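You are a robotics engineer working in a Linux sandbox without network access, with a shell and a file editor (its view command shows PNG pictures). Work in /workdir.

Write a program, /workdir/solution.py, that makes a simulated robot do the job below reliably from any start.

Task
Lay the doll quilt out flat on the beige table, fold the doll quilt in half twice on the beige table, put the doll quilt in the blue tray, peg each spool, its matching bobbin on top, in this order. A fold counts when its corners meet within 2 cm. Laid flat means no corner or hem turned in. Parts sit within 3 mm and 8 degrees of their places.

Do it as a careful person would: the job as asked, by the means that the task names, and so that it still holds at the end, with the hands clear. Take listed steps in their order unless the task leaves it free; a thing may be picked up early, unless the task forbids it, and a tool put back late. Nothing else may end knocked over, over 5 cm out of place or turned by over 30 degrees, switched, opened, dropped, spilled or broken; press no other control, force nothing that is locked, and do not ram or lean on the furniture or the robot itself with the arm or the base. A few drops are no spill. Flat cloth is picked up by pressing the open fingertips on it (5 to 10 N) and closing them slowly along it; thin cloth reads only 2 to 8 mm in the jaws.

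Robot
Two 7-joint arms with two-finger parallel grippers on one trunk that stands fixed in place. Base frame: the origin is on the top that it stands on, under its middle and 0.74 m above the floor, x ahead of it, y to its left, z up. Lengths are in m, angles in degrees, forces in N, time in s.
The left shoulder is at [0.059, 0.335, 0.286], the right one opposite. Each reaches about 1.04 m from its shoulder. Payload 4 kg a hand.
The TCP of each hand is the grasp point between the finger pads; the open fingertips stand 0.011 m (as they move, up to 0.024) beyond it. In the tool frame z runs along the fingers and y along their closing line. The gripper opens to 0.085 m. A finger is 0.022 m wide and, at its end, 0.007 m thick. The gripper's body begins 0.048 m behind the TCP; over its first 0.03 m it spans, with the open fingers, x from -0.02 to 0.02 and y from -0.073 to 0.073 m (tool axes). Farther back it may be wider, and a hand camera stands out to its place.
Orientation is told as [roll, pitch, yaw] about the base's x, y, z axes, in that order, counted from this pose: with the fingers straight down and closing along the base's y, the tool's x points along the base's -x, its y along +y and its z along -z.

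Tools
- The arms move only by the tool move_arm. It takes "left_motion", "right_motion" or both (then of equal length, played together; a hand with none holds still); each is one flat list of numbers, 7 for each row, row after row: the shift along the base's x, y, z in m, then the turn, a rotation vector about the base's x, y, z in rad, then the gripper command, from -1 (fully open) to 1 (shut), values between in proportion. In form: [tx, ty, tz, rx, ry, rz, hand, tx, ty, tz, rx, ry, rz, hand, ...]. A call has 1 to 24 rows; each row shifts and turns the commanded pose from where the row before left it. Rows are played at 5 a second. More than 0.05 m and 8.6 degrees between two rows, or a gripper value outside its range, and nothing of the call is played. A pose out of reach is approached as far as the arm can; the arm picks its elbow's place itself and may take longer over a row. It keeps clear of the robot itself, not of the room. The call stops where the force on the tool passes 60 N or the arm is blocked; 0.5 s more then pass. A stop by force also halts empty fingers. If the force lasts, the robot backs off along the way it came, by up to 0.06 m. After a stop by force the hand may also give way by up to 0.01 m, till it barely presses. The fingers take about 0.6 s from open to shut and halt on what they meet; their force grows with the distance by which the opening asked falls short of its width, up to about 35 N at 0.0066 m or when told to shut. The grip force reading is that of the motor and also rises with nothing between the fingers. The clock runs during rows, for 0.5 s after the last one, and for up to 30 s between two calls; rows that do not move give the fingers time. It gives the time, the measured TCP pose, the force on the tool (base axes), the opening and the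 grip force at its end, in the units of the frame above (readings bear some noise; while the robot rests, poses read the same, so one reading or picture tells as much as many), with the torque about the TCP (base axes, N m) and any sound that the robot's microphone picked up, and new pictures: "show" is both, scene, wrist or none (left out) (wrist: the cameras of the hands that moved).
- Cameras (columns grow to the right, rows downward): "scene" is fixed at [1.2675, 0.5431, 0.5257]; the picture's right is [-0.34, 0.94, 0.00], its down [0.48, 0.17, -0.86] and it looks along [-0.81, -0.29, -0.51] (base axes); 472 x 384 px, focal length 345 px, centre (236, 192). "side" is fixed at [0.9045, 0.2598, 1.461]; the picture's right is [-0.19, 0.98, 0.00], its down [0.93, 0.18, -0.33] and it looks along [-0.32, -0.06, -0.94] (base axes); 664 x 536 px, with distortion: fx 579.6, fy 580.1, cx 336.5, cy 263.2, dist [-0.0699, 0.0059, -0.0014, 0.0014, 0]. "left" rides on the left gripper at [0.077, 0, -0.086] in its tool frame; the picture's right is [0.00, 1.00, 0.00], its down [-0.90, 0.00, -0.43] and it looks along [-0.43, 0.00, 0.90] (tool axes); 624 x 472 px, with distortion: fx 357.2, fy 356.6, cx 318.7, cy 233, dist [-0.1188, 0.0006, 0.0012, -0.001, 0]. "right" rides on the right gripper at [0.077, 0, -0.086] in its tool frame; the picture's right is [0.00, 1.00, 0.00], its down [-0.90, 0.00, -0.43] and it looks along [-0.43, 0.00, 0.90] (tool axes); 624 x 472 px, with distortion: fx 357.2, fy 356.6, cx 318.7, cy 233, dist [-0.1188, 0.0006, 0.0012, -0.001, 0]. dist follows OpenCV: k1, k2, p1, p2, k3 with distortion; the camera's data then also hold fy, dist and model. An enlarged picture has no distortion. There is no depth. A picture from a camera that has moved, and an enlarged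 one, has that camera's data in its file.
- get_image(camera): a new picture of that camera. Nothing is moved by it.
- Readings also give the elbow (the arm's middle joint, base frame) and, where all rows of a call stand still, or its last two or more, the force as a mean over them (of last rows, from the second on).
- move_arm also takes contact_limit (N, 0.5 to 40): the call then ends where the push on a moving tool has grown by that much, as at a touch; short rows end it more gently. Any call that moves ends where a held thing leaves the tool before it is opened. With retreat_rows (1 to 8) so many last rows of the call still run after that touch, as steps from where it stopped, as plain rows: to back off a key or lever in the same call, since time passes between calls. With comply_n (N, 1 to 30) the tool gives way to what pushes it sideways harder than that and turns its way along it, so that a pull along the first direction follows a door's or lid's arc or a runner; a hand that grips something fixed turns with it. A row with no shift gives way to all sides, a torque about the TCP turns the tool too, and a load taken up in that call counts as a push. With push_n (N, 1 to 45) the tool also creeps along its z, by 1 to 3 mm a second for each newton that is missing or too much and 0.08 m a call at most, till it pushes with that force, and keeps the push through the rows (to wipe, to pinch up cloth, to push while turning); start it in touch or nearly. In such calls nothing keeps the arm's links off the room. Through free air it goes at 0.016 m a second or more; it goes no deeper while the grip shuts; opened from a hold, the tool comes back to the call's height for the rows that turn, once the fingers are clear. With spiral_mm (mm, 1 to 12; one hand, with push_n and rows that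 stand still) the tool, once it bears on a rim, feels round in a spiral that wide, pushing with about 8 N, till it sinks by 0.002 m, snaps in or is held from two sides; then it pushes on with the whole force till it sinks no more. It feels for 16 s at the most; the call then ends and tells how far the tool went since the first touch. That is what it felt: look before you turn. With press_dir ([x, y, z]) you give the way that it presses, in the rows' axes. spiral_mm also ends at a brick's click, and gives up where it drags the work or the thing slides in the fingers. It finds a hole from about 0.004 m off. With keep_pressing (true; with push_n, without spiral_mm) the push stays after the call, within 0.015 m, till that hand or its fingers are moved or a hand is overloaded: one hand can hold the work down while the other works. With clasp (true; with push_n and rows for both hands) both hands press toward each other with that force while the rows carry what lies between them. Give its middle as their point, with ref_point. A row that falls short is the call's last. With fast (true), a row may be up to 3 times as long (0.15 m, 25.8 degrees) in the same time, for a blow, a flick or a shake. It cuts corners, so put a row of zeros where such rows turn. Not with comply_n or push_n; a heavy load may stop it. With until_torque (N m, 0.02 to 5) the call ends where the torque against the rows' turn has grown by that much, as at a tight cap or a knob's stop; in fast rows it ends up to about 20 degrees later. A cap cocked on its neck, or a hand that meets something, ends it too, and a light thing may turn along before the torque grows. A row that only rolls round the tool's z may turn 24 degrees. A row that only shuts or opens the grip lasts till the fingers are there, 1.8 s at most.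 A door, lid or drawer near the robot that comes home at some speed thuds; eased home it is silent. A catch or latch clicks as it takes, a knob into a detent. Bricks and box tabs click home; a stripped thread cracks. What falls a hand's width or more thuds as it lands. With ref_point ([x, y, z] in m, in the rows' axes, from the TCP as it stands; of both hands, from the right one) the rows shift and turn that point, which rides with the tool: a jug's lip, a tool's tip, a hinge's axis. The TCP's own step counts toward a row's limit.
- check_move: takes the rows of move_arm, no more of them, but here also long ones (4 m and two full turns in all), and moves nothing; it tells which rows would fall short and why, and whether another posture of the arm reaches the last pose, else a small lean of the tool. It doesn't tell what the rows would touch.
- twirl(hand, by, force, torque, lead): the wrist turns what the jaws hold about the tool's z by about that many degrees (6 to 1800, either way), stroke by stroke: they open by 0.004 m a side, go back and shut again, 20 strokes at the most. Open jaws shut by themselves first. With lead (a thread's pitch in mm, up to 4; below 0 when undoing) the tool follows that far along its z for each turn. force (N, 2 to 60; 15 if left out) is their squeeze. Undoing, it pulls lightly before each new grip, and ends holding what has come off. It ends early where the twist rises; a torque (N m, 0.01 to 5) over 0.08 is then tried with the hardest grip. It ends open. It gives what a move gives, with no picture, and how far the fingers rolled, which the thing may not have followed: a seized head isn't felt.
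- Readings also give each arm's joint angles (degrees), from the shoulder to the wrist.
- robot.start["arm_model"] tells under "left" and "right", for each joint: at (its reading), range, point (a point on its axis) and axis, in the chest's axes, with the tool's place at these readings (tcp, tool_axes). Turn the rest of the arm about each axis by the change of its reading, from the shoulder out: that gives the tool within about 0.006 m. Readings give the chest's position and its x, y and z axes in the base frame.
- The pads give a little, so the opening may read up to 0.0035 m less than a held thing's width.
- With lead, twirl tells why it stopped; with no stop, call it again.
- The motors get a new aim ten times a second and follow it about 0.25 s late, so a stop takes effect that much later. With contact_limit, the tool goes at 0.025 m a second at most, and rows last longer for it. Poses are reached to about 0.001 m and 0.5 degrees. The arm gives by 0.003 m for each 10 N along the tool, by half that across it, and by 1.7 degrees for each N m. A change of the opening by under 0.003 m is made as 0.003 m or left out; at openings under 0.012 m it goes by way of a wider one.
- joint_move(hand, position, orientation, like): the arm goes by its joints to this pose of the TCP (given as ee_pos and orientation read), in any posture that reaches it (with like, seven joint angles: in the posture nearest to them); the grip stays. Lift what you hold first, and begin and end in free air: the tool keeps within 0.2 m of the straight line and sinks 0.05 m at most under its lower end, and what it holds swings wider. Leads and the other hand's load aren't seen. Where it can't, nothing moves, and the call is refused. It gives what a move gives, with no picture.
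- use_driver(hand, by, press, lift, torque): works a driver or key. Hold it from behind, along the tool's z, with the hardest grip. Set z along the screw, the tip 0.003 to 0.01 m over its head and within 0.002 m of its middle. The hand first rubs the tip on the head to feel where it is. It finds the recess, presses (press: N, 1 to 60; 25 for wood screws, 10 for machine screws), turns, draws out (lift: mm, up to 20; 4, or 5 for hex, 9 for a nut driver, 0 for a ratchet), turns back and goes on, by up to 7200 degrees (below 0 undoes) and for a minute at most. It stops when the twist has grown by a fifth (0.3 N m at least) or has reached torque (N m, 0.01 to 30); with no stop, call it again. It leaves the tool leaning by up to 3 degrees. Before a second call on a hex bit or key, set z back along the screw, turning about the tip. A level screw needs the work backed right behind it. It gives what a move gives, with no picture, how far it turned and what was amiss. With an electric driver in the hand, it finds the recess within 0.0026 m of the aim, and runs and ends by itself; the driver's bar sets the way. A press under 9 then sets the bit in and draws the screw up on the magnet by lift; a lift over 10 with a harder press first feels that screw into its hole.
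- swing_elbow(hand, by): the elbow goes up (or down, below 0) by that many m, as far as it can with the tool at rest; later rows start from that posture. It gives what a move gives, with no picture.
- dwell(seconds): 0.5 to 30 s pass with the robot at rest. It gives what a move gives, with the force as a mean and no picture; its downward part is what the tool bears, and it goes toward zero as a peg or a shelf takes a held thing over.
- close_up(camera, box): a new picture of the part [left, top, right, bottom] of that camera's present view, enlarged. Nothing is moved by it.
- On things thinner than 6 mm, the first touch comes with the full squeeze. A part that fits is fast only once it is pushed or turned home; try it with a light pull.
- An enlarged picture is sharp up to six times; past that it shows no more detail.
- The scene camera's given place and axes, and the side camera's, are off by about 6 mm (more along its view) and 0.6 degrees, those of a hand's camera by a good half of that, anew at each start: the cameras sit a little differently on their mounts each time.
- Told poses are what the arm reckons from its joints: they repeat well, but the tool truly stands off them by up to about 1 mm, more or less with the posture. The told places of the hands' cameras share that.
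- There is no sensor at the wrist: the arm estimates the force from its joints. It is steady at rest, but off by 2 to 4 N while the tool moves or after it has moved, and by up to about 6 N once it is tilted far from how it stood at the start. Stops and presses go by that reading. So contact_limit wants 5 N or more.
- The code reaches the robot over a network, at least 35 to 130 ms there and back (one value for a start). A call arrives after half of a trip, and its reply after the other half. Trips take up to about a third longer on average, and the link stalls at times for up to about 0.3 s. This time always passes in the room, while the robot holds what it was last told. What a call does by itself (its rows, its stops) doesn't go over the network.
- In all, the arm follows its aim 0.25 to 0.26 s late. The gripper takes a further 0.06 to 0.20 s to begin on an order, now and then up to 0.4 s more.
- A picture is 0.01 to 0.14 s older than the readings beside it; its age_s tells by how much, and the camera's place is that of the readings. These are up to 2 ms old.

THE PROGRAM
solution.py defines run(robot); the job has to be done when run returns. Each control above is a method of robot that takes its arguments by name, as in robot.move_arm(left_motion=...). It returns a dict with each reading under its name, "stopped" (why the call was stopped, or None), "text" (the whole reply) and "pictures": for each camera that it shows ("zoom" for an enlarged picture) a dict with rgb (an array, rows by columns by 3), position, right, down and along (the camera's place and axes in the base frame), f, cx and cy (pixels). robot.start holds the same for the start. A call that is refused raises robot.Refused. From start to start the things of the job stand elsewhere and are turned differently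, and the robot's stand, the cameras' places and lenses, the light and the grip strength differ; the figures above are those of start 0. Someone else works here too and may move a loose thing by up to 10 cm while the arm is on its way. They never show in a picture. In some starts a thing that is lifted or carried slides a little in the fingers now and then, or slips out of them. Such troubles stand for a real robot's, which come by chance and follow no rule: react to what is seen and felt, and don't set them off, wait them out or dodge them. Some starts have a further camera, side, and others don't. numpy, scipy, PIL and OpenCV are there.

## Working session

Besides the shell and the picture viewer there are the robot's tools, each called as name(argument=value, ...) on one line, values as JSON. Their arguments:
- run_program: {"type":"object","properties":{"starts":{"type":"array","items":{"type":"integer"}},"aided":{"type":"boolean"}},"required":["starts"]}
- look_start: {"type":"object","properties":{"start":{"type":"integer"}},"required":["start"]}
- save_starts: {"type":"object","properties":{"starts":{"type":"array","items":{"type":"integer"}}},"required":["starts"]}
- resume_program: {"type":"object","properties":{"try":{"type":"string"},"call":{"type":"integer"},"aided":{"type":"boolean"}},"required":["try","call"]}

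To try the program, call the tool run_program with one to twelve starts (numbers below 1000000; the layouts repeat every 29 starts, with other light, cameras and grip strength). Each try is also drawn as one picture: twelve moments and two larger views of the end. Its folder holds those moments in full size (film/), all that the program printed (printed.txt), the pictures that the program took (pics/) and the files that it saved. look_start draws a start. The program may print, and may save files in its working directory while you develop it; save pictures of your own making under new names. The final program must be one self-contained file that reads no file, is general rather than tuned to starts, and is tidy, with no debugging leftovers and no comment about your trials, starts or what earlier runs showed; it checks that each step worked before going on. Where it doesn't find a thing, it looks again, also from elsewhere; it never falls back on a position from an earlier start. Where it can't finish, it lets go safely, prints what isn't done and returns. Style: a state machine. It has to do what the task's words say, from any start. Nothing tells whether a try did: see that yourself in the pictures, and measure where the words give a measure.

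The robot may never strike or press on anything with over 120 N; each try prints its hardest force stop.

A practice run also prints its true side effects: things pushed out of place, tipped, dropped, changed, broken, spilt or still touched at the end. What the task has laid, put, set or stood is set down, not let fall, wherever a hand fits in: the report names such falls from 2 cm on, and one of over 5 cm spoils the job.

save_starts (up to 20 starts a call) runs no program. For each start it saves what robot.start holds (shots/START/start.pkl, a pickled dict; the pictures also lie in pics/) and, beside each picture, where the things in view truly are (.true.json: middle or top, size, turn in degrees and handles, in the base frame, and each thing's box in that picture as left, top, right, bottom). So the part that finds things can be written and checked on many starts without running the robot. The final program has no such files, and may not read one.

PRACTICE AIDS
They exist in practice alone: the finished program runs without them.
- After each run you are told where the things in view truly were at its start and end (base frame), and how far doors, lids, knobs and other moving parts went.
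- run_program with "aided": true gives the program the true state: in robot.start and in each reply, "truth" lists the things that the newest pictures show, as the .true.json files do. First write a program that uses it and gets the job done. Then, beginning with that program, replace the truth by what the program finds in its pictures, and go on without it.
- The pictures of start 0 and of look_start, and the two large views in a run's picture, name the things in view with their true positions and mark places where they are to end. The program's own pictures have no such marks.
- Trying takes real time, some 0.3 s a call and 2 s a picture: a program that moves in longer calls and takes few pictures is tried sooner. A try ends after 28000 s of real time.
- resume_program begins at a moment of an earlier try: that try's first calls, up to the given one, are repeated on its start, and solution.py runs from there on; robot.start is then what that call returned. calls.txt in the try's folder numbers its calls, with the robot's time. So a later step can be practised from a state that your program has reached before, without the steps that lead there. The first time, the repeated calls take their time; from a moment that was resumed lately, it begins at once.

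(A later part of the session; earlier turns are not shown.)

```bash
cd /workdir; cat src/h_job.py; cat src/g_parts.py
```

```text
# ---------------------------------------------------------------------------- the job

class State(Enum):
    SURVEY = "find everything on the table"
    CLEAR = "clear the work area"
    FLATTEN = "lay the quilt out flat"
    FOLD_ONCE = "fold the quilt in half"
    FOLD_TWICE = "fold the quilt in half again"
    STOW = "put the quilt in the tray"
    CHECK_TRAY = "see that the quilt lies folded in the tray"
    PEG = "peg the spools and bobbins"
    CHECK_PEGS = "see that the spools and bobbins sit on their pegs"
    DONE = "nothing"


TRIES = {State.SURVEY: 12, State.CLEAR: 30, State.FLATTEN: 45, State.FOLD_ONCE: 14, State.FOLD_TWICE: 14,
         State.STOW: 14, State.CHECK_TRAY: 10, State.PEG: 30, State.CHECK_PEGS: 5}
PART_KEYS = [(colour, kind) for colour in ("orange", "teal") for kind in ("spool", "bobbin")]
SURVEY_SPOTS = [u * U + v * V for u, v in ((0.67, -0.27), (0.48, -0.22), (0.16, -0.2), (0.66, 0.08), (0.76, -0.36), (0.34, -0.1))]


class Job:
    """The state machine. Each state looks first, does one step and names the next state."""

    def __init__(self, robot):
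        self.robot = robot
        self.arms = Arms(robot)
        self.eyes = Eyes(self.arms)
        self.scene = Scene()
        self.cloth = QuiltHandler(self.arms, self.eyes, self.scene)
        self.parts = PartHandler(self.arms, self.eyes, self.scene)
        self.moves = ''

    def run(self, state=State.SURVEY):
        tries = dict(TRIES)
        while state is not State.DONE and tries[state] > 0:
            tries[state] -= 1
            enter(state)  #DBG
            try:
                state = getattr(self, state.name.lower())()
            except (Mishap, self.robot.Refused) as mishap:
                print("%s: %s" % (state.value, mishap))
                log('MISHAP', mishap)  #DBG
                self.recover()
        self.withdraw()
        if state is not State.DONE:
            states = list(State)
            print("Not done: " + "; ".join(s.value for s in states[states.index(state):-1]))

    def recover(self):
        """Puts down whatever the hands hold, so that the step can begin afresh."""
        for _ in range(3):
            try:
                if self.parts.hold:
                    self.parts.check_grip()
                    self.parts.set_down(self.parts.free_spot(self.arms.pos(PartHandler.HAND)))
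                self.cloth.put_down()
                return
            except (Mishap, self.robot.Refused):
                continue
        self.parts.hold = None

    def withdraw(self):
        for hand in HANDS:
            with suppress(Mishap, self.robot.Refused):
                self.arms.park(hand)

    def missing_parts(self):
        return [key for key in PART_KEYS if key not in self.scene.parts and key not in self.scene.pegged]

    def search(self, spots, enough):
        """Looks down on spot after spot, noting what shows, till there is enough."""
        scene = self.scene
        self.arms.park("right")
        for spot in spots:
            if enough():
                return
            view = self.eyes.look_down("left", spot, 0.44, TABLE_YAW + 180 if spot @ U > 0.4 else None)
            scene.note_furniture(view)
            quilt = find_quilt([view], spot, scene)
            if quilt is not None and (scene.quilt is None or not len(quilt.hidden)):
                scene.quilt = quilt
            for part in find_parts(view, spot, 0.3):
                key = part.colour, part.kind
                doubtful = not part.upright and (key in scene.parts or quilt is not None and quilt.covers(part.top))
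                if part.colour and key not in scene.pegged and not doubtful and not (key in scene.parts and scene.parts[key].upright):
                    scene.parts[key] = part
                    log('part', part, true_top(key))  #DBG

    def survey(self):
        scene = self.scene
        self.search(SURVEY_SPOTS, lambda: scene.tray and scene.stand and scene.quilt and not self.missing_parts())
        return State.CLEAR if scene.tray and scene.stand else State.SURVEY

    def in_the_way(self):
        """The parts that the quilt could sweep away or come to lie on."""
        area, quilt = self.cloth.area, self.scene.quilt
        swept = Rect(area.centre, area.angle, (QUILT_SIDE, 2 * QUILT_SIDE))
        keys = []
        for key, part in self.scene.parts.items():
            margin = 0.05 if part.kind == "spool" else 0.033
            beside = quilt is not None and np.linalg.norm(quilt.outline - part.top[:2], axis=1).min() < margin
            if beside or swept.distance(part.top) < margin:
                keys.append(key)
        return swept, keys

    def clear(self):
        self.cloth.area = self.scene.work_area()
        log('area', self.cloth.area.centre @ U, self.cloth.area.centre @ V, self.cloth.area.angle)  #DBG
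        self.search(SURVEY_SPOTS, lambda: not self.missing_parts())
        swept, keys = self.in_the_way()
        if not keys:
            return State.FLATTEN
        self.parts.pick(keys[0])
        self.parts.set_down(self.parts.free_spot(SURVEY_SPOTS[3] + 0.2 * V + 0.1 * U, swept))
        return State.CLEAR

    def flatten(self):
        quilt = self.cloth.look()
        if quilt.flat and self.cloth.middle_line(quilt, quilt.box.angle, QUILT_SIDE - 0.035, 0.05):
            return State.FOLD_ONCE
        self.cloth.area = self.scene.work_area()
        moves = self.moves
        since_drape = moves.rpartition("d")[2]
        edges = [edge for edge in quilt.edges if edge.hem > 0.6 or since_drape.count("l") < 2]
        if quilt.share > 0.78 and not moves.endswith("sss") and (quilt.share > 0.9 or not moves.endswith("s")) and self.cloth.smooth(quilt):
            self.moves += "s"
        elif since_drape.count("l") < 5 and self.cloth.spread(quilt, edges):
            self.moves += "l"
        else:
            self.moves += "d"
            self.cloth.drape(quilt, skip=moves.count("d") // 2 % 3)
        return State.FLATTEN

    def seen_quilt(self):
        """The quilt as it lies now, looked at again unless it was left alone since the last look."""
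        return self.scene.quilt if self.cloth.untouched else self.cloth.look()

    def fold_once(self):
        self.moves = ''
        quilt = self.seen_quilt()
        return State.FOLD_TWICE if quilt.flat and self.cloth.fold_once(quilt) else State.FLATTEN

    def fold_twice(self):
        quilt = self.cloth.look()
        return State.STOW if quilt.folded(1) and self.cloth.fold_twice(quilt) else State.FLATTEN

    def stow(self):
        quilt = self.cloth.look()
        if not quilt.folded(2):
            return State.FLATTEN
        self.scene.note_furniture(self.eyes.look_down("right", self.scene.tray.centre + 0.07 * U, 0.42, TABLE_YAW + 180))
        return State.CHECK_TRAY if self.cloth.stow(quilt) else State.FLATTEN

    def check_tray(self):
        self.arms.park("right")
        view = self.eyes.look_down("left", self.scene.tray.centre + 0.04 * V, 0.4)
        self.scene.note_furniture(view)
        self.scene.quilt = find_quilt([view], self.scene.tray.centre, self.scene)
        show(self.scene.quilt)  #DBG
        return State.PEG

    def peg(self):
        scene, parts = self.scene, self.parts
        key = next((key for key in PART_KEYS if key not in scene.pegged), None)
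        if key is None:
            return State.CHECK_PEGS
        self.search(SURVEY_SPOTS, lambda: key in scene.parts)
        if key not in scene.parts:
            raise Mishap("the %s %s doesn't show" % key)
        if not scene.parts[key].upright:
            parts.stand_up(key, parts.free_spot(self.cloth.area.centre))
            return State.PEG
        index = PART_KEYS.index(key) // 2
        parts.pick(key)
        if parts.hold.part.upright and parts.peg(index):
            scene.pegged[key] = index
        else:
            parts.set_down(parts.free_spot(self.cloth.area.centre + 0.1 * U))
        return State.PEG

    def check_pegs(self):
        scene = self.scene
        view = self.eyes.look_down("left", scene.stand.centre + 0.09 * across(along(scene.stand.angle)), 0.27)
        return State.DONE


def run(robot):
    Job(robot).run()


# ---------------------------------------------------------------------------- handling spools and bobbins

@dataclass
class Hold:
    """A part in the hand: its top's middle in the tool frame, and the lean at which it was taken."""
    part: Part
    offset: np.ndarray
    lean: float

    def tcp(self, top, yaw):
        return top - tool_axes(yaw, leaning(yaw, self.lean)) @ self.offset


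class PartHandler:
    """Picks, sets down and pegs spools and bobbins with the left hand, the one that reaches them."""

    HAND = "left"
    CLEAR_HEIGHT = 0.145
    JAW_ROOM = 0.016

    def __init__(self, arms, eyes, scene):
        self.arms, self.eyes, self.scene = arms, eyes, scene
        self.hold = None

    def choose_pose(self, tcp_for, gap, poses, without=None):
        """Of (yaw, lean) pairs, the one in reach that best keeps clear of other things."""
        points = self.scene.obstacles(without)
        points = points[np.linalg.norm(points[:, :2] - tcp_for(*poses[0])[:2], axis=1) < 0.25]
        ranked = []
        for yaw, lean in poses:
            p, tilt = tcp_for(yaw, lean), leaning(yaw, lean)
            if all(in_reach(self.HAND, q, yaw, tilt) for q in (p, at(p, self.CLEAR_HEIGHT))):
                room = clearance(p, tool_axes(yaw, tilt), gap, points)
                effort = abs(lean) + 0.1 * abs(wrap(yaw - easy_yaw(self.HAND, p)))
                ranked.append((effort - 6000 * min(room, 0.003) - 2000 * min(room, 0.009), yaw, lean, room))
        if not ranked:
            raise Mishap("a place is out of the hand's reach")
        log('pose', np.round(min(ranked), 3))  #DBG
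        return min(ranked)[1:3]

    def yaws(self, xy):
        return easy_yaw(self.HAND, xy) + np.arange(-120, 121, 10)

    def locate(self, key):
        """Finds a part afresh from two sides, which also gives its height."""
        part = self.scene.parts.pop(key)
        sideways = across(along(easy_yaw(self.HAND, part.top)))
        sightings = []
        for side in (-1, 1):
            view = self.eyes.look_down(self.HAND, part.top[:2] + side * 0.045 * sideways, 0.25)
            seen = [p for p in find_parts(view, part.top, 0.14) if p.kind == part.kind
                    and (p.colour == part.colour or p.colour is None and norm(p.top[:2] - part.top[:2]) < 0.02)]
            if seen:
                part = min(seen, key=lambda p: norm(p.top - part.top) + 0.03 * (not p.upright))
                part.colour = key[0]
                sightings.append((view, part))
        self.scene.note_furniture(view)
        if len(sightings) < 2:
            raise Mishap("the %s %s isn't where it was" % key)
        top, miss = triangulate([(view, p.top) for view, p in sightings])
        log('locate', key, top.round(4), round(miss, 4), [p.lies_along for _, p in sightings], true_top(key))  #DBG
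        askew = [p for _, p in sightings if not p.upright]
        grounds = [z for rect, z in ((self.scene.board, BOARD_TOP), (self.scene.stand, STAND_TOP))
                   if rect is not None and rect.distance(top) < 0.008] + [0.0]
        if askew:
            part = Part(part.kind, part.colour, at(top, askew[0].top[2]), askew[0].lies_along)
        else:
            ground = min(grounds, key=lambda z: abs(top[2] - HEIGHT[part.kind] - z))
            if miss > 0.002 or abs(top[2] - HEIGHT[part.kind] - ground) > 0.01:
                raise Mishap("the %s %s moved" % key)
            part.top = at(top, ground + HEIGHT[part.kind])
        self.scene.parts[key] = part
        return part

    @staticmethod
    def grasp_point(part, yaw, lean):
        """The TCP that puts the pads on a part's middle, the fingertips just off what it stands on."""
        axes = tool_axes(yaw, leaning(yaw, lean))
        ground = max(part.top[2] - HEIGHT[part.kind], 0.0) if part.upright else 0.0
        if part.kind == "spool" and part.upright:
            return at(part.top, ground + 0.028) - 0.005 * axes[:, 2]
        lowest = axes @ [-0.011, 0, tip_reach(0.03)]
        return at(part.top[:2] + 0.011 * (1 - lean / 50) * along(yaw), ground + 0.0015) - lowest

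    def pick(self, key, poses=None):
        """Takes hold of a part and lifts it a little."""
        arms, hand = self.arms, self.HAND
        part = self.locate(key)
        widths = {yaw: 2 * RADIUS[part.kind] for yaw in self.yaws(part.top)}
        if part.kind == "spool" and not part.upright:
            widths = {part.lies_along + turn: HEIGHT["spool"] if turn % 180 else 2 * RADIUS["spool"] for turn in (0, 90, 180, 270)}
        poses = poses(part) if poses else [(yaw, lean) for yaw in widths for lean in range(0, 46, 5)]
        yaw, lean = self.choose_pose(lambda *pose: self.grasp_point(part, *pose), max(widths.values()) + self.JAW_ROOM, poses, key)
        gap = widths.get(yaw, 2 * RADIUS[part.kind]) + self.JAW_ROOM
        pose = dict(yaw=yaw, tilt=leaning(yaw, lean))
        p = self.grasp_point(part, yaw, lean)
        arms.travel(hand, at(p, part.top[2] + 0.045), height=self.CLEAR_HEIGHT, gap=gap, **pose)
        if part.upright:
            seen = find_upright(self.eyes.look(hand), part.kind, part.top, 0.015, part.top[2])
            log('pregrasp', [(s.top - part.top).round(4) for s in seen])  #DBG
            if not seen or norm(seen[0].top - part.top) > 0.006:
                raise Mishap("the %s %s isn't under the hand" % key)
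            part.top = seen[0].top
            p = self.grasp_point(part, yaw, lean)
        arms.go(hand, dict(p=at(p, part.top[2] + 0.03), **pose))
        if arms.go(hand, dict(p=p), step=0.005, contact_limit=6):
            log('touched', arms.pos(hand) - p)  #DBG
            if arms.pos(hand)[2] > p[2] + 0.009:
                raise Mishap("a finger came down on something beside the %s %s" % key)
            arms.go(hand, dict(p=arms.pos(hand) + [0, 0, 0.003]))
        arms.set_gap([hand], 0.0)
        self.hold = Hold(part, arms.axes(hand).T @ (part.top - arms.pos(hand)) * [1, 0, 1], lean)
        log('closed', arms.gap(hand), (arms.pos(hand) - p).round(4), self.hold.offset.round(4))  #DBG
        del self.scene.parts[key]
        self.check_grip()
        return yaw

    def check_grip(self):
        if self.arms.gap(self.HAND) < HEIGHT["bobbin"] - 0.004:
            part, self.hold = self.hold.part, None
            raise Mishap("the %s %s isn't in the hand" % (part.colour, part.kind))

    def carry(self, p, yaw):
        """Takes the held part to a pose, no higher than the things on the way ask for."""
        arms, hand = self.arms, self.HAND
        here, points = arms.pos(hand), self.scene.obstacles()
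        way = Rect((here + p)[:2] / 2, heading(p - here), (norm((p - here)[:2]), 0.0))
        height = points[way.distance(points) < 0.075, 2].max(initial=0.0) + 0.055
        ways = [dict(p=at(here, max(height, here[2]))), dict(p=at(p, max(height, p[2])), yaw=yaw, tilt=leaning(yaw, self.hold.lean))]
        stopped = arms.go(hand, *ways, dict(p=p), step=0.035, may_stop=True)
        self.check_grip()
        if stopped:
            raise Mishap(arms.read["stopped"])

    def lower(self, z):
        """Sinks till the hand or what it holds touches."""
        self.arms.go(self.HAND, dict(p=at(self.arms.pos(self.HAND), z)), step=0.005, contact_limit=6)
        self.check_grip()

    def let_go(self):
        arms, hand = self.arms, self.HAND
        arms.set_gap([hand], arms.gap(hand) + self.JAW_ROOM)
        self.hold = None
        arms.go(hand, dict(p=at(arms.pos(hand), self.CLEAR_HEIGHT)), step=0.03)

    def free_spot(self, near, keep_off=None):
        """The spot nearest to this one with room for the hand round it, well in from the table's edge."""
        spots = View.grid(SHOULDER[self.HAND], 0.6, 0.0, 0.02).reshape(-1, 3)[:, :2]
        reach = np.linalg.norm(spots - SHOULDER[self.HAND][:2], axis=1)
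        spots = spots[on_table(spots, 0.08) & (reach > 0.34) & (reach < 0.58)]
        room = cKDTree(self.scene.obstacles()[:, :2]).query(spots)[0]
        if keep_off is not None:
            room = np.minimum(room, keep_off.distance(spots))
        return spots[(np.linalg.norm(spots - near[:2], axis=1) - 30 * np.minimum(room, 0.085)).argmin()]

    def set_down(self, xy, yaws=None):
        """Puts the held part on the table the way up that it was taken."""
        hold, part = self.hold, self.hold.part
        top = at(xy, HEIGHT[part.kind] if part.upright else part.top[2])
        poses = [(yaw, hold.lean) for yaw in (self.yaws(xy) if yaws is None else yaws)]
        yaw, _ = self.choose_pose(lambda yaw, _: hold.tcp(top, yaw), self.arms.gap(self.HAND) + self.JAW_ROOM, poses)
        self.carry(hold.tcp(top, yaw) + [0, 0, 0.02], yaw)
        self.lower(hold.tcp(top, yaw)[2] - 0.012)
        self.let_go()
        self.scene.parts[part.colour, part.kind] = Part(part.kind, part.colour, top, part.lies_along)

    def stand_up(self, key, xy):
        """Takes a part that lies or leans to a clear spot, and there turns it upright if it still lies."""
        arms, hand = self.arms, self.HAND
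        sideways = easy_yaw(hand, xy) + 90
        yaw = self.pick(key)
        self.set_down(xy, sideways + yaw - self.hold.part.lies_along + np.array([0, 180]) if self.hold.part.lies_along is not None else None)
        if self.locate(key).upright:
            return
        yaw = self.pick(key, lambda part: [(part.lies_along + turn, 55) for turn in (0, 180)])
        part, lean = self.hold.part, -35 if key[1] == "spool" else 0
        middle = arms.axes(hand).T @ (at(part.top, RADIUS[part.kind]) - arms.pos(hand))
        low = at(xy, HEIGHT[part.kind] / 2) - tool_axes(yaw, leaning(yaw, lean)) @ middle
        arms.go(hand, dict(p=at(arms.pos(hand), 0.07)), dict(p=at(low, 0.07), yaw=yaw, tilt=leaning(yaw, lean)),
                dict(p=low + [0, 0, 0.018]), step=0.03)
        self.lower(low[2] - 0.006)
        self.let_go()
        self.scene.parts[key] = Part(part.kind, part.colour, at(xy, HEIGHT[part.kind]))

    def see_hold(self, view):
        """Measures where the part sits in the fingers; tells whether it shows upright there."""
        hold = self.hold
        expected = view.tcp + view.tool @ hold.offset
        top, share = fit_face(view, expected, (RADIUS[hold.part.kind], HOLE_RADIUS), 0.005, 0.009)
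        log('hold', (top - expected).round(4), round(share, 2))  #DBG
        if abs(top[2] - expected[2]) < 0.003:
            top = view.slide(top, expected[2])
        if share > 0.6:
            hold.offset = view.tool.T @ (top - view.tcp)
        return share > 0.6

    def peg_yaw(self, index, seat):
        """The yaw that reaches a peg with the hand well clear of the other one."""
        hold, places = self.hold, peg_places(self.scene.stand)
        other = Part("spool", None, at(places[1 - index], PEG_TOP)).body()

        def merit(yaw):
            tilt = leaning(yaw, hold.lean)
            room = clearance(hold.tcp(at(places[index], seat), yaw), tool_axes(yaw, tilt),
                             2 * RADIUS[hold.part.kind] + self.JAW_ROOM, other)
            return (all(in_reach(self.HAND, hold.tcp(at(places[index], z), yaw), yaw, tilt) for z in (seat, 0.15)),
                    8000 * min(room, 0.015) - abs(wrap(yaw - easy_yaw(self.HAND, places[index]))))

        yaw = max(self.yaws(places[index]), key=merit)
        return yaw if merit(yaw)[0] else None

    def sight_peg(self, index, yaw):
        """Holds the part above a peg so that the camera sees both; gives the peg's place or None."""
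        hold, place = self.hold, peg_places(self.scene.stand)[index]
        axes = tool_axes(yaw, leaning(yaw, hold.lean))
        sight = axes @ Rotation.from_euler("y", -min(hold.lean + 4, 18), degrees=True).apply([0, 0, 1])
        z = hold.tcp(at(place, PEG_TOP + HEIGHT[hold.part.kind] + 0.016), yaw)[2]
        camera = axes @ CAMERA_IN_TOOL
        self.carry(at(place, PEG_TOP) - sight * (z + camera[2] - PEG_TOP) / -sight[2] - camera, yaw)
        view = self.eyes.look(self.HAND)
        if hold.part.kind == "spool":
            return find_peg_tip(view, place)
        top, share = fit_face(view, at(place, STAND_TOP + HEIGHT["spool"]), (RADIUS["spool"],), 0.009)
        log('spool rim', top.round(4), round(share, 2))  #DBG
        return top[:2] if share > 0.7 else None

    def peg(self, index):
        """Threads the held part onto a peg and lets go once it is all the way down; tells whether it went."""
        arms, hand, hold = self.arms, self.HAND, self.hold
        kind = hold.part.kind
        seat = STAND_TOP + HEIGHT["spool"] + (HEIGHT["bobbin"] if kind == "bobbin" else 0.0)
        nudges = [(0, 0), (0, 0), (1, 0), (-1, 0)]
        for _ in range(7):
            yaw = self.peg_yaw(index, seat)
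            if yaw is None or not nudges:
                break
            pose = dict(yaw=yaw, tilt=leaning(yaw, hold.lean))
            tip = self.sight_peg(index, yaw)
            if tip is None:
                self.carry(at(arms.pos(hand)[:2] + 0.03 * along(yaw), 0.24), yaw)
                self.scene.note_furniture(self.eyes.look(hand))
                continue
            if not self.see_hold(self.eyes.last):
                break
            aim = tip + 0.002 * np.array(nudges.pop(0)) @ [along(yaw), across(along(yaw))]
            over = hold.tcp(at(aim, PEG_TOP + HEIGHT[kind] + 0.005), yaw)
            arms.go(hand, dict(p=over + [0, 0, 0.008], **pose), step=0.03)
            arms.go(hand, dict(p=over, **pose))
            log('over', (arms.pos(hand) - over).round(4), true_over(self, hold.part))  #DBG
            down = hold.tcp(at(aim, seat), yaw)[2]
            self.lower(down - 0.006)
            log('pegged', kind, round(arms.pos(hand)[2] - down, 4), arms.read['left_ft_force'])  #DBG
            if arms.pos(hand)[2] < down + 0.005:
                self.let_go()
                return True
            arms.go(hand, dict(p=at(arms.pos(hand), over[2] + 0.01)), step=0.02)
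        return False
```

```bash
cd /workdir; cat src/b_vision.py src/c_things.py
```

```text
# ---------------------------------------------------------------------------- cameras

def sample(image, xy):
    """Reads an image between its pixels, at an array of (column, row) pairs."""
    flat = np.asarray(xy, np.float32).reshape(-1, 2)
    padded = np.resize(flat, (-(-len(flat) // 1024), 1024, 2))
    values = cv2.remap(image, padded, None, cv2.INTER_LINEAR, borderMode=cv2.BORDER_REPLICATE)
    return values.reshape(-1, *image.shape[2:])[:len(flat)].reshape(np.shape(xy)[:-1] + image.shape[2:])


def hsv(rgb):
    """Hue in degrees, saturation, and brightness as a share of the table's."""
    h, s, v = cv2.cvtColor(np.asarray(rgb, np.float32).reshape(-1, 1, 3), cv2.COLOR_RGB2HSV).T
    return tuple(c.reshape(np.shape(rgb)[:-1]) for c in (h, s, v / TABLE_RGB[0]))


def chroma(rgb):
    return rgb / np.maximum(rgb.sum(-1, keepdims=True), 1.0)


def disc(radius):
    return cv2.getStructuringElement(cv2.MORPH_ELLIPSE, (2 * int(radius) + 1,) * 2)


def morph(mask, operation, radius):
    return cv2.morphologyEx(mask.astype(np.uint8), operation, disc(max(radius, 1))) > 0


@dataclass
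class Plan:
    """A picture redrawn as seen from straight above, true to scale at one height."""
    points: np.ndarray
    rgb: np.ndarray
    seen: np.ndarray
    step: float

    def xy(self, pixels):
        return self.points[0, 0, :2] + np.asarray(pixels, float) * self.step

    def pixel(self, xy):
        return (np.asarray(xy)[..., :2] - self.points[0, 0, :2]) / self.step


class View:
    """A hand camera's picture, with its colours balanced on the table's."""

    def __init__(self, picture, tcp, tool, gap, mount, cast):
        self.picture, self.tcp, self.tool, self.gap, self.mount = picture, tcp, tool, gap, mount
        self.axes = np.array([picture[k] for k in ("right", "down", "along")], float)
        self.focal = np.array([picture["f"], picture.get("fy", picture["f"])])
        self.middle = np.array([picture["cx"], picture["cy"]])
        self.rgb = picture["rgb"].astype(np.float32)
        self.cast = self.table_colour(cast)
        self.rgb *= (TABLE_RGB / self.cast).astype(np.float32)

    @property
    def origin(self):
        return np.array(self.picture["position"]) + self.tool @ self.mount

    def bearings(self, points):
        local = (points - self.origin) @ self.axes.T
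        return local[..., :2] / np.maximum(local[..., 2:], 1e-3)

    def pixels(self, points):
        n = np.clip(self.bearings(points), -1.3, 1.3)
        k1, k2, p1, p2, k3 = self.picture.get("dist", [0.0] * 5)
        x, y, r2 = n[..., 0], n[..., 1], (n**2).sum(-1)
        radial = 1 + r2 * (k1 + r2 * (k2 + r2 * k3))
        bent = np.stack([x * radial + 2 * p1 * x * y + p2 * (r2 + 2 * x * x),
                         y * radial + 2 * p2 * x * y + p1 * (r2 + 2 * y * y)], -1)
        return bent * self.focal + self.middle

    def colours(self, points):
        return sample(self.rgb, self.pixels(points))

    def sees(self, points):
        """Which points lie in the picture and aren't behind the camera's own fingers."""
        corners = np.array(np.meshgrid([-1, 1], [-1, 1], [-1, 1])).reshape(3, -1).T
        hidden = np.zeros((600, 600), np.uint8)
        for middle, half in hand_boxes(self.gap)[:7]:
            outline = self.bearings(self.tcp + (middle + corners * (half + 0.0015)) @ self.tool.T)
            cv2.fillConvexPoly(hidden, cv2.convexHull((outline * 200 + 300).astype(np.int32)), 255)
        n, px = self.bearings(points), self.pixels(points)
        inside = ((px > 1) & (px < np.array(self.rgb.shape[1::-1]) - 2) & (abs(n) < 1.2)).all(-1)
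        return inside & (sample(hidden, np.clip(n, -1.4, 1.4) * 200 + 300) == 0)

    def table_colour(self, cast):
        """The table's colour in this picture; cast is what it was in the camera's last one."""
        ground = self.grid(self.origin[:2], 1.2 * self.origin[2], 0.0, self.origin[2] / 40)
        colours = self.colours(ground[self.sees(ground) & on_table(ground, 0.01)])
        if cast is None:
            cast = np.median(colours, 0)
        for tolerance in (0.03, 0.015):
            alike = colours[np.linalg.norm(chroma(colours) - chroma(cast), axis=-1) < tolerance]
            if len(alike) > 150:
                cast = np.median(alike, 0)
        return cast

    @staticmethod
    def grid(centre, half, z, step):
        ticks = np.arange(-half, half + step / 2, step)
        x, y = np.meshgrid(centre[0] + ticks, centre[1] + ticks)
        return np.stack([x, y, np.full_like(x, z)], -1)

    def plan(self, centre, half, z, step):
        points = self.grid(centre, half, z, step)
        return Plan(points, self.colours(points), self.sees(points), step)

    def overview(self, z):
        """A coarse plan of about all that the picture shows."""
        return self.plan(self.slide(self.origin + self.axes[2], z), 0.85 * self.origin[2], z, 0.002)

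    def slide(self, point, z):
        """Where the line of sight through a point meets another height."""
        ray = point - self.origin
        return self.origin + ray * (z - self.origin[2]) / ray[2]


def fit_mount(view):
    """How far the camera sits from its told place, found from the outline of the open fingers."""
    edge, outward = [], []
    for side in (-1, 1):
        corners = view.tcp + (FINGER_OUTLINE * [1, side, 1]) @ view.tool.T
        for a, b in zip(corners, corners[1:]):
            edge += [a + (b - a) * t for t in np.linspace(0.2, 0.8, 10)]
            outward += [side * across(unit(view.pixels(b) - view.pixels(a)))] * 10
    edge, outward = np.array(edge), np.array(outward)
    light = cv2.GaussianBlur(view.rgb.max(2), (0, 0), 0.8)

    def contrast(shifts_mm, width):
        pixels = view.pixels(edge - (0.001 * shifts_mm @ view.tool.T)[..., None, :])
        step = sample(light, pixels + outward * width) - sample(light, pixels - outward * width)
        return np.sqrt(np.maximum(step, 0) + 5).mean(-1)

    shifts = np.array(np.meshgrid(*[np.arange(-14, 14.1, 0.7)] * 3)).reshape(3, -1).T
    best = shifts[contrast(shifts, 1.5).argmax()]
    fine = best + shifts[abs(shifts).max(1) < 7.1] / 6
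    return view.mount + 0.001 * fine[contrast(fine, 0.7).argmax()]


def triangulate(sightings):
    """The point nearest to the lines of sight (view, point), and by how much they miss it."""
    flats = [np.eye(3) - np.outer(*[unit(p - view.origin)] * 2) for view, p in sightings]
    point = np.linalg.solve(sum(flats), sum(f @ p for f, (_, p) in zip(flats, sightings)))
    return point, max(norm(f @ (point - p)) for f, (_, p) in zip(flats, sightings))


def fit_rect(plan, mask, size, least):
    """The rectangle of this size that best covers the mask.

    None if the mask fills under least of it, or if much of it lies outside the picture.
    """
    if (mask & plan.seen).sum() * plan.step**2 < least * size[0] * size[1]:
        return None
    reach = int(np.hypot(*size) / 2 / plan.step) + 4
    solid = cv2.blur((mask & plan.seen).astype(np.float32), (reach, reach), borderType=cv2.BORDER_CONSTANT)
    window = tuple(slice(max(i - 2 * reach, 0), i + 2 * reach) for i in np.unravel_index(solid.argmax(), solid.shape))
    plan, mask = Plan(plan.points[window], plan.rgb[window], plan.seen[window], plan.step), mask[window]
    weight = np.where(plan.seen, np.where(mask, 1.0, -0.5), 0.0).astype(np.float32)
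    offsets = View.grid((0, 0), reach * plan.step, 0, plan.step)

    def best_at(angle):
        depth = Rect(np.zeros(2), angle, size).distance(offsets) / plan.step
        kernel = (1.5 * np.clip(0.5 - depth, 0, 1) - 0.5 * np.clip(3.5 - depth, 0, 1)).astype(np.float32)
        fit = cv2.filter2D(weight, -1, kernel, borderType=cv2.BORDER_CONSTANT)
        _, score, _, pixel = cv2.minMaxLoc(fit)
        return score, angle, pixel

    _, angle, _ = max(map(best_at, range(0, 180, 6)))
    _, angle, pixel = max(map(best_at, np.arange(angle - 4, angle + 5)))
    rect = Rect(plan.xy(pixel), float(angle), size)
    seen = plan.seen & (rect.distance(plan.points) < 0)
    cells = size[0] * size[1] / plan.step**2
    return rect if (mask & seen).sum() > least * cells and seen.sum() > 0.85 * cells else None


class Eyes:
    """Takes pictures with the hand cameras; the first few of each also calibrate it."""

    def __init__(self, arms):
        self.arms = arms
        self.mounts = {h: [] for h in HANDS}
        self.cast = {}
        self.last = None

    def look(self, hand):
        picture = self.arms.robot.get_image(camera=hand)["pictures"][hand]
        view = View(picture, self.arms.pos(hand), self.arms.axes(hand), self.arms.gap(hand),
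                    np.zeros(3), self.cast.get(hand))
        self.cast[hand] = view.cast
        if len(self.mounts[hand]) < 5 and view.gap > FULL_GAP - 0.001:
            self.mounts[hand].append(fit_mount(view))
            log('mount', hand, self.mounts[hand][-1].round(4))  #DBG
        if self.mounts[hand]:
            view.mount = np.median(self.mounts[hand], 0)
        keep(view, hand)  #DBG
        self.last = view
        return view

    def look_down(self, hand, xy, height, yaw=None):
        """Takes a picture of a spot, with open fingers, from as nearly straight above as the arm can."""
        for yaw in [yaw] * (yaw is not None) + [easy_yaw(hand, xy)]:
            for slant in sorted(range(-20, 31, 2), key=abs):
                tilt = leaning(yaw, CAMERA_PITCH + slant)
                camera = at(xy + height * np.tan(np.radians(slant)) * along(yaw), height)
                p = camera - tool_axes(yaw, tilt) @ CAMERA_IN_TOOL
                if in_reach(hand, p, yaw, tilt):
                    self.arms.travel(hand, p, yaw, tilt, height=min(p[2], 0.15), gap=FULL_GAP)
                    return self.look(hand)
        raise Mishap("the camera can't be brought over the spot")


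# ---------------------------------------------------------------------------- rigid things

TRAY_SIZE, TRAY_RIM = (0.245, 0.245), 0.04
BOARD_SIZE, BOARD_TOP = (0.19, 0.11), 0.008
STAND_SIZE, STAND_TOP = (0.14, 0.07), 0.021
PEG_OFFSET, PEG_TOP, PEG_CHAMFER = 0.034, 0.083, 0.002
RADIUS = {"spool": 0.0139, "bobbin": 0.0099}
HEIGHT = {"spool": 0.044, "bobbin": 0.012}
HOLE_RADIUS = 0.0034
HUE = {"teal": 178.0, "orange": 22.0}


@dataclass
class Part:
    """A spool or bobbin. top is the middle of its upper face, or of its ridge if it is askew."""
    kind: str
    colour: str
    top: np.ndarray
    lies_along: float = None

    @property
    def upright(self):
        return self.lies_along is None

    def body(self):
        """Points on its surface."""
        ring = np.array([along(a) for a in range(0, 360, 30)]) * RADIUS[self.kind]
        if not self.upright and self.kind == "spool":
            ring = Rect(np.zeros(2), self.lies_along, (HEIGHT["spool"], 2 * RADIUS["spool"])).grid(0.007)
        return np.array([at(self.top[:2] + r, z) for r in ring for z in np.arange(self.top[2], 0, -0.006)])


def thread_masks(rgb):
    h, s, v = hsv(rgb)
    return {"teal": (abs(h - HUE["teal"]) < 17) & (s > 0.42) & (v > 0.15),
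            "orange": (abs(h - HUE["orange"]) < 8) & (s > 0.68) & (v > 0.35)}


def tray_blue(rgb):
    h, s, _ = hsv(rgb)
    return (abs(h - 200) < 12) & (s > 0.2)


def find_tray(view):
    plan = view.overview(TRAY_RIM)
    blue = morph(tray_blue(plan.rgb) & plan.seen, cv2.MORPH_OPEN, 1)
    labels, count = ndimage.label(morph(blue, cv2.MORPH_CLOSE, 2))
    if not count:
        return None
    blue = ndimage.binary_fill_holes(labels == 1 + np.bincount(labels.ravel())[1:].argmax())
    return fit_rect(plan, blue, TRAY_SIZE, 0.45)


def find_stand(view):
    plan = view.overview(STAND_TOP)
    h, s, v = hsv(plan.rgb)
    return fit_rect(plan, (abs(h - 21) < 10) & (s > 0.3) & (s < 0.7) & (v < 0.85), STAND_SIZE, 0.55)


def find_board(view):
    plan = view.overview(BOARD_TOP)
    h, s, v = hsv(plan.rgb)
    felt = ((abs(h - 215) < 50) | (s < 0.06)) & (s < 0.3) & (v < 0.85) & on_table(plan.points)
    return fit_rect(plan, felt, BOARD_SIZE, 0.6)


def peg_places(stand):
    return [stand.centre + side * PEG_OFFSET * along(stand.angle) for side in (-1, 1)]


def find_peg_tip(view, near):
    """The bright tip of a bare peg, seen against the brown stand."""
    plan = view.plan(near, 0.012, PEG_TOP - PEG_CHAMFER, 0.0002)
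    blue = cv2.GaussianBlur(plan.rgb[..., 2], (0, 0), 1.5)
    labels, count = ndimage.label(blue > np.median(blue) + 32)
    for label in range(1, count + 1):
        rows, columns = np.nonzero(labels == label)
        middle, radius = cv2.minEnclosingCircle(np.c_[columns, rows].astype(np.float32))
        if 0.0018 < radius * plan.step < 0.0034 and len(rows) > 1.8 * radius**2:
            return plan.xy(middle)
    return None


def fit_face(view, guess, radii, spread, rise=0.0):
    """Fits level, concentric circles to the edges in the picture.

    Their middle is sought within spread of the guess, and within rise of its height. Gives the
    middle and the share of the outer circle along which there is an edge.
    """
    rays = np.array([at(along(a), 0) for a in range(0, 360, 10)])
    width = max(0.0004, norm(guess - view.origin) / view.focal[0])
    inner, outer = (np.concatenate([rays * (r + side * width) for r in radii]) for side in (-1, 1))

    def edges(middles):
        a, b = (view.colours(middles[..., None, :] + ring) for ring in (inner, outer))
        return np.linalg.norm(a - b, axis=-1) / (a.max(-1) + b.max(-1) + 30)

    for step, half, up in ((0.0006, spread, rise), (0.00015, 0.00075, min(rise, 0.0015))):
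        heights = guess[2] + np.linspace(-up, up, 2 * int(up / step / 3) + 1)
        middles = np.concatenate([View.grid(view.slide(guess, z), half, z, step).reshape(-1, 3) for z in heights])
        guess = middles[np.sqrt(edges(middles)).mean(-1).argmax()]
    return guess, float((edges(guess)[:len(rays)] > 0.07).mean())


def spool_colour(view, top):
    """The thread's colour, or None where the spool's side doesn't show."""
    facing = heading(view.origin - top)
    side = np.array([top + at(0.0125 * along(facing + a), -depth)
                     for a in range(-40, 41, 20) for depth in np.arange(0.012, 0.04, 0.003)])
    shares = {name: (mask & view.sees(side)).mean() for name, mask in thread_masks(view.colours(side)).items()}
    name = max(shares, key=shares.get)
    return name if shares[name] > 0.2 else None


def find_upright(view, kind, near, half, z):
    """Parts of one kind whose upper face, a plain disc with a dark hole, is at about height z."""
    plan = view.plan(near, half, z, 0.001 if half > 0.05 else 0.0005)
    light = plan.rgb.max(2) + 10
    dark = 1 - (cv2.GaussianBlur(light, (0, 0), 0.0016 / plan.step) / cv2.GaussianBlur(light, (0, 0), 0.0045 / plan.step))
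    spots = (dark > 0.1) & (dark == cv2.dilate(dark, disc(0.005 / plan.step))) & plan.seen
    ring = np.array([at(along(a), 0) * r * RADIUS[kind] for a in range(0, 360, 20) for r in (0.6, 0.7)])
    parts = []
    for spot in plan.points[spots & on_table(plan.points, -0.02)]:
        face = view.colours(spot + ring)
        usual = np.median(face, 0)
        h, s, v = hsv(usual)
        colour = next((name for name, hue in HUE.items() if abs(wrap(h - hue)) < 14), None)
        fits = (s < 0.17 and v > 0.85) if kind == "spool" else (colour and s > 0.17 and v > 0.4)
        if not fits or np.percentile(np.linalg.norm(face - usual, axis=1), 85) > 0.13 * norm(usual):
            continue
        top, share = fit_face(view, spot, (RADIUS[kind], HOLE_RADIUS), 0.0012, 0.012)
        top = view.slide(top, z)
        if share > 0.7:
            parts.append(Part(kind, spool_colour(view, top) if kind == "spool" else colour, top))
    return parts


def find_askew(view, near, half, upright):
    """Patches of thread colour that no upright part accounts for: parts that lie or lean."""
    plan = view.plan(near, half, 0.014, 0.001)
    parts = []
    for colour, mask in thread_masks(plan.rgb).items():
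        mask = morph(morph(mask & plan.seen, cv2.MORPH_CLOSE, 2), cv2.MORPH_OPEN, 3)
        labels, count = ndimage.label(ndimage.binary_fill_holes(mask & on_table(plan.points, -0.02)))
        for label in range(1, count + 1):
            points = plan.points[labels == label]
            middle, size, angle = cv2.minAreaRect(points[:, :2].astype(np.float32) * 1000)
            middle, length, width = np.array(middle) / 1000, max(size) / 1000, min(size) / 1000
            angle += 90 * (size[1] > size[0])
            shadows = [view.slide(p.top - [0, 0, drop * HEIGHT[p.kind]], 0.014)[:2]
                       for p in upright for drop in (0, 0.5, 1)]
            if (any(norm(middle - s) < 0.016 for s in shadows) or len(points) * 1e-6 < 0.65 * length * width
                    or not view.sees(View.grid(middle, 0.03, 0.014, 0.03)).all()):
                continue
            if 0.031 < length < 0.046 and 0.021 < width < 0.032:
                parts.append(Part("spool", colour, at(middle, 2 * RADIUS["spool"]), angle))
            elif 0.016 < length < 0.029 and 0.009 < width < 0.024:
                parts.append(Part("bobbin", colour, at(middle, 0.018), angle + 90))
    return parts


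def find_parts(view, near, half):
    upright = [part for kind in RADIUS for part in find_upright(view, kind, near, half, HEIGHT[kind] + BOARD_TOP / 2)]
    return upright + find_askew(view, near, half, upright)
```

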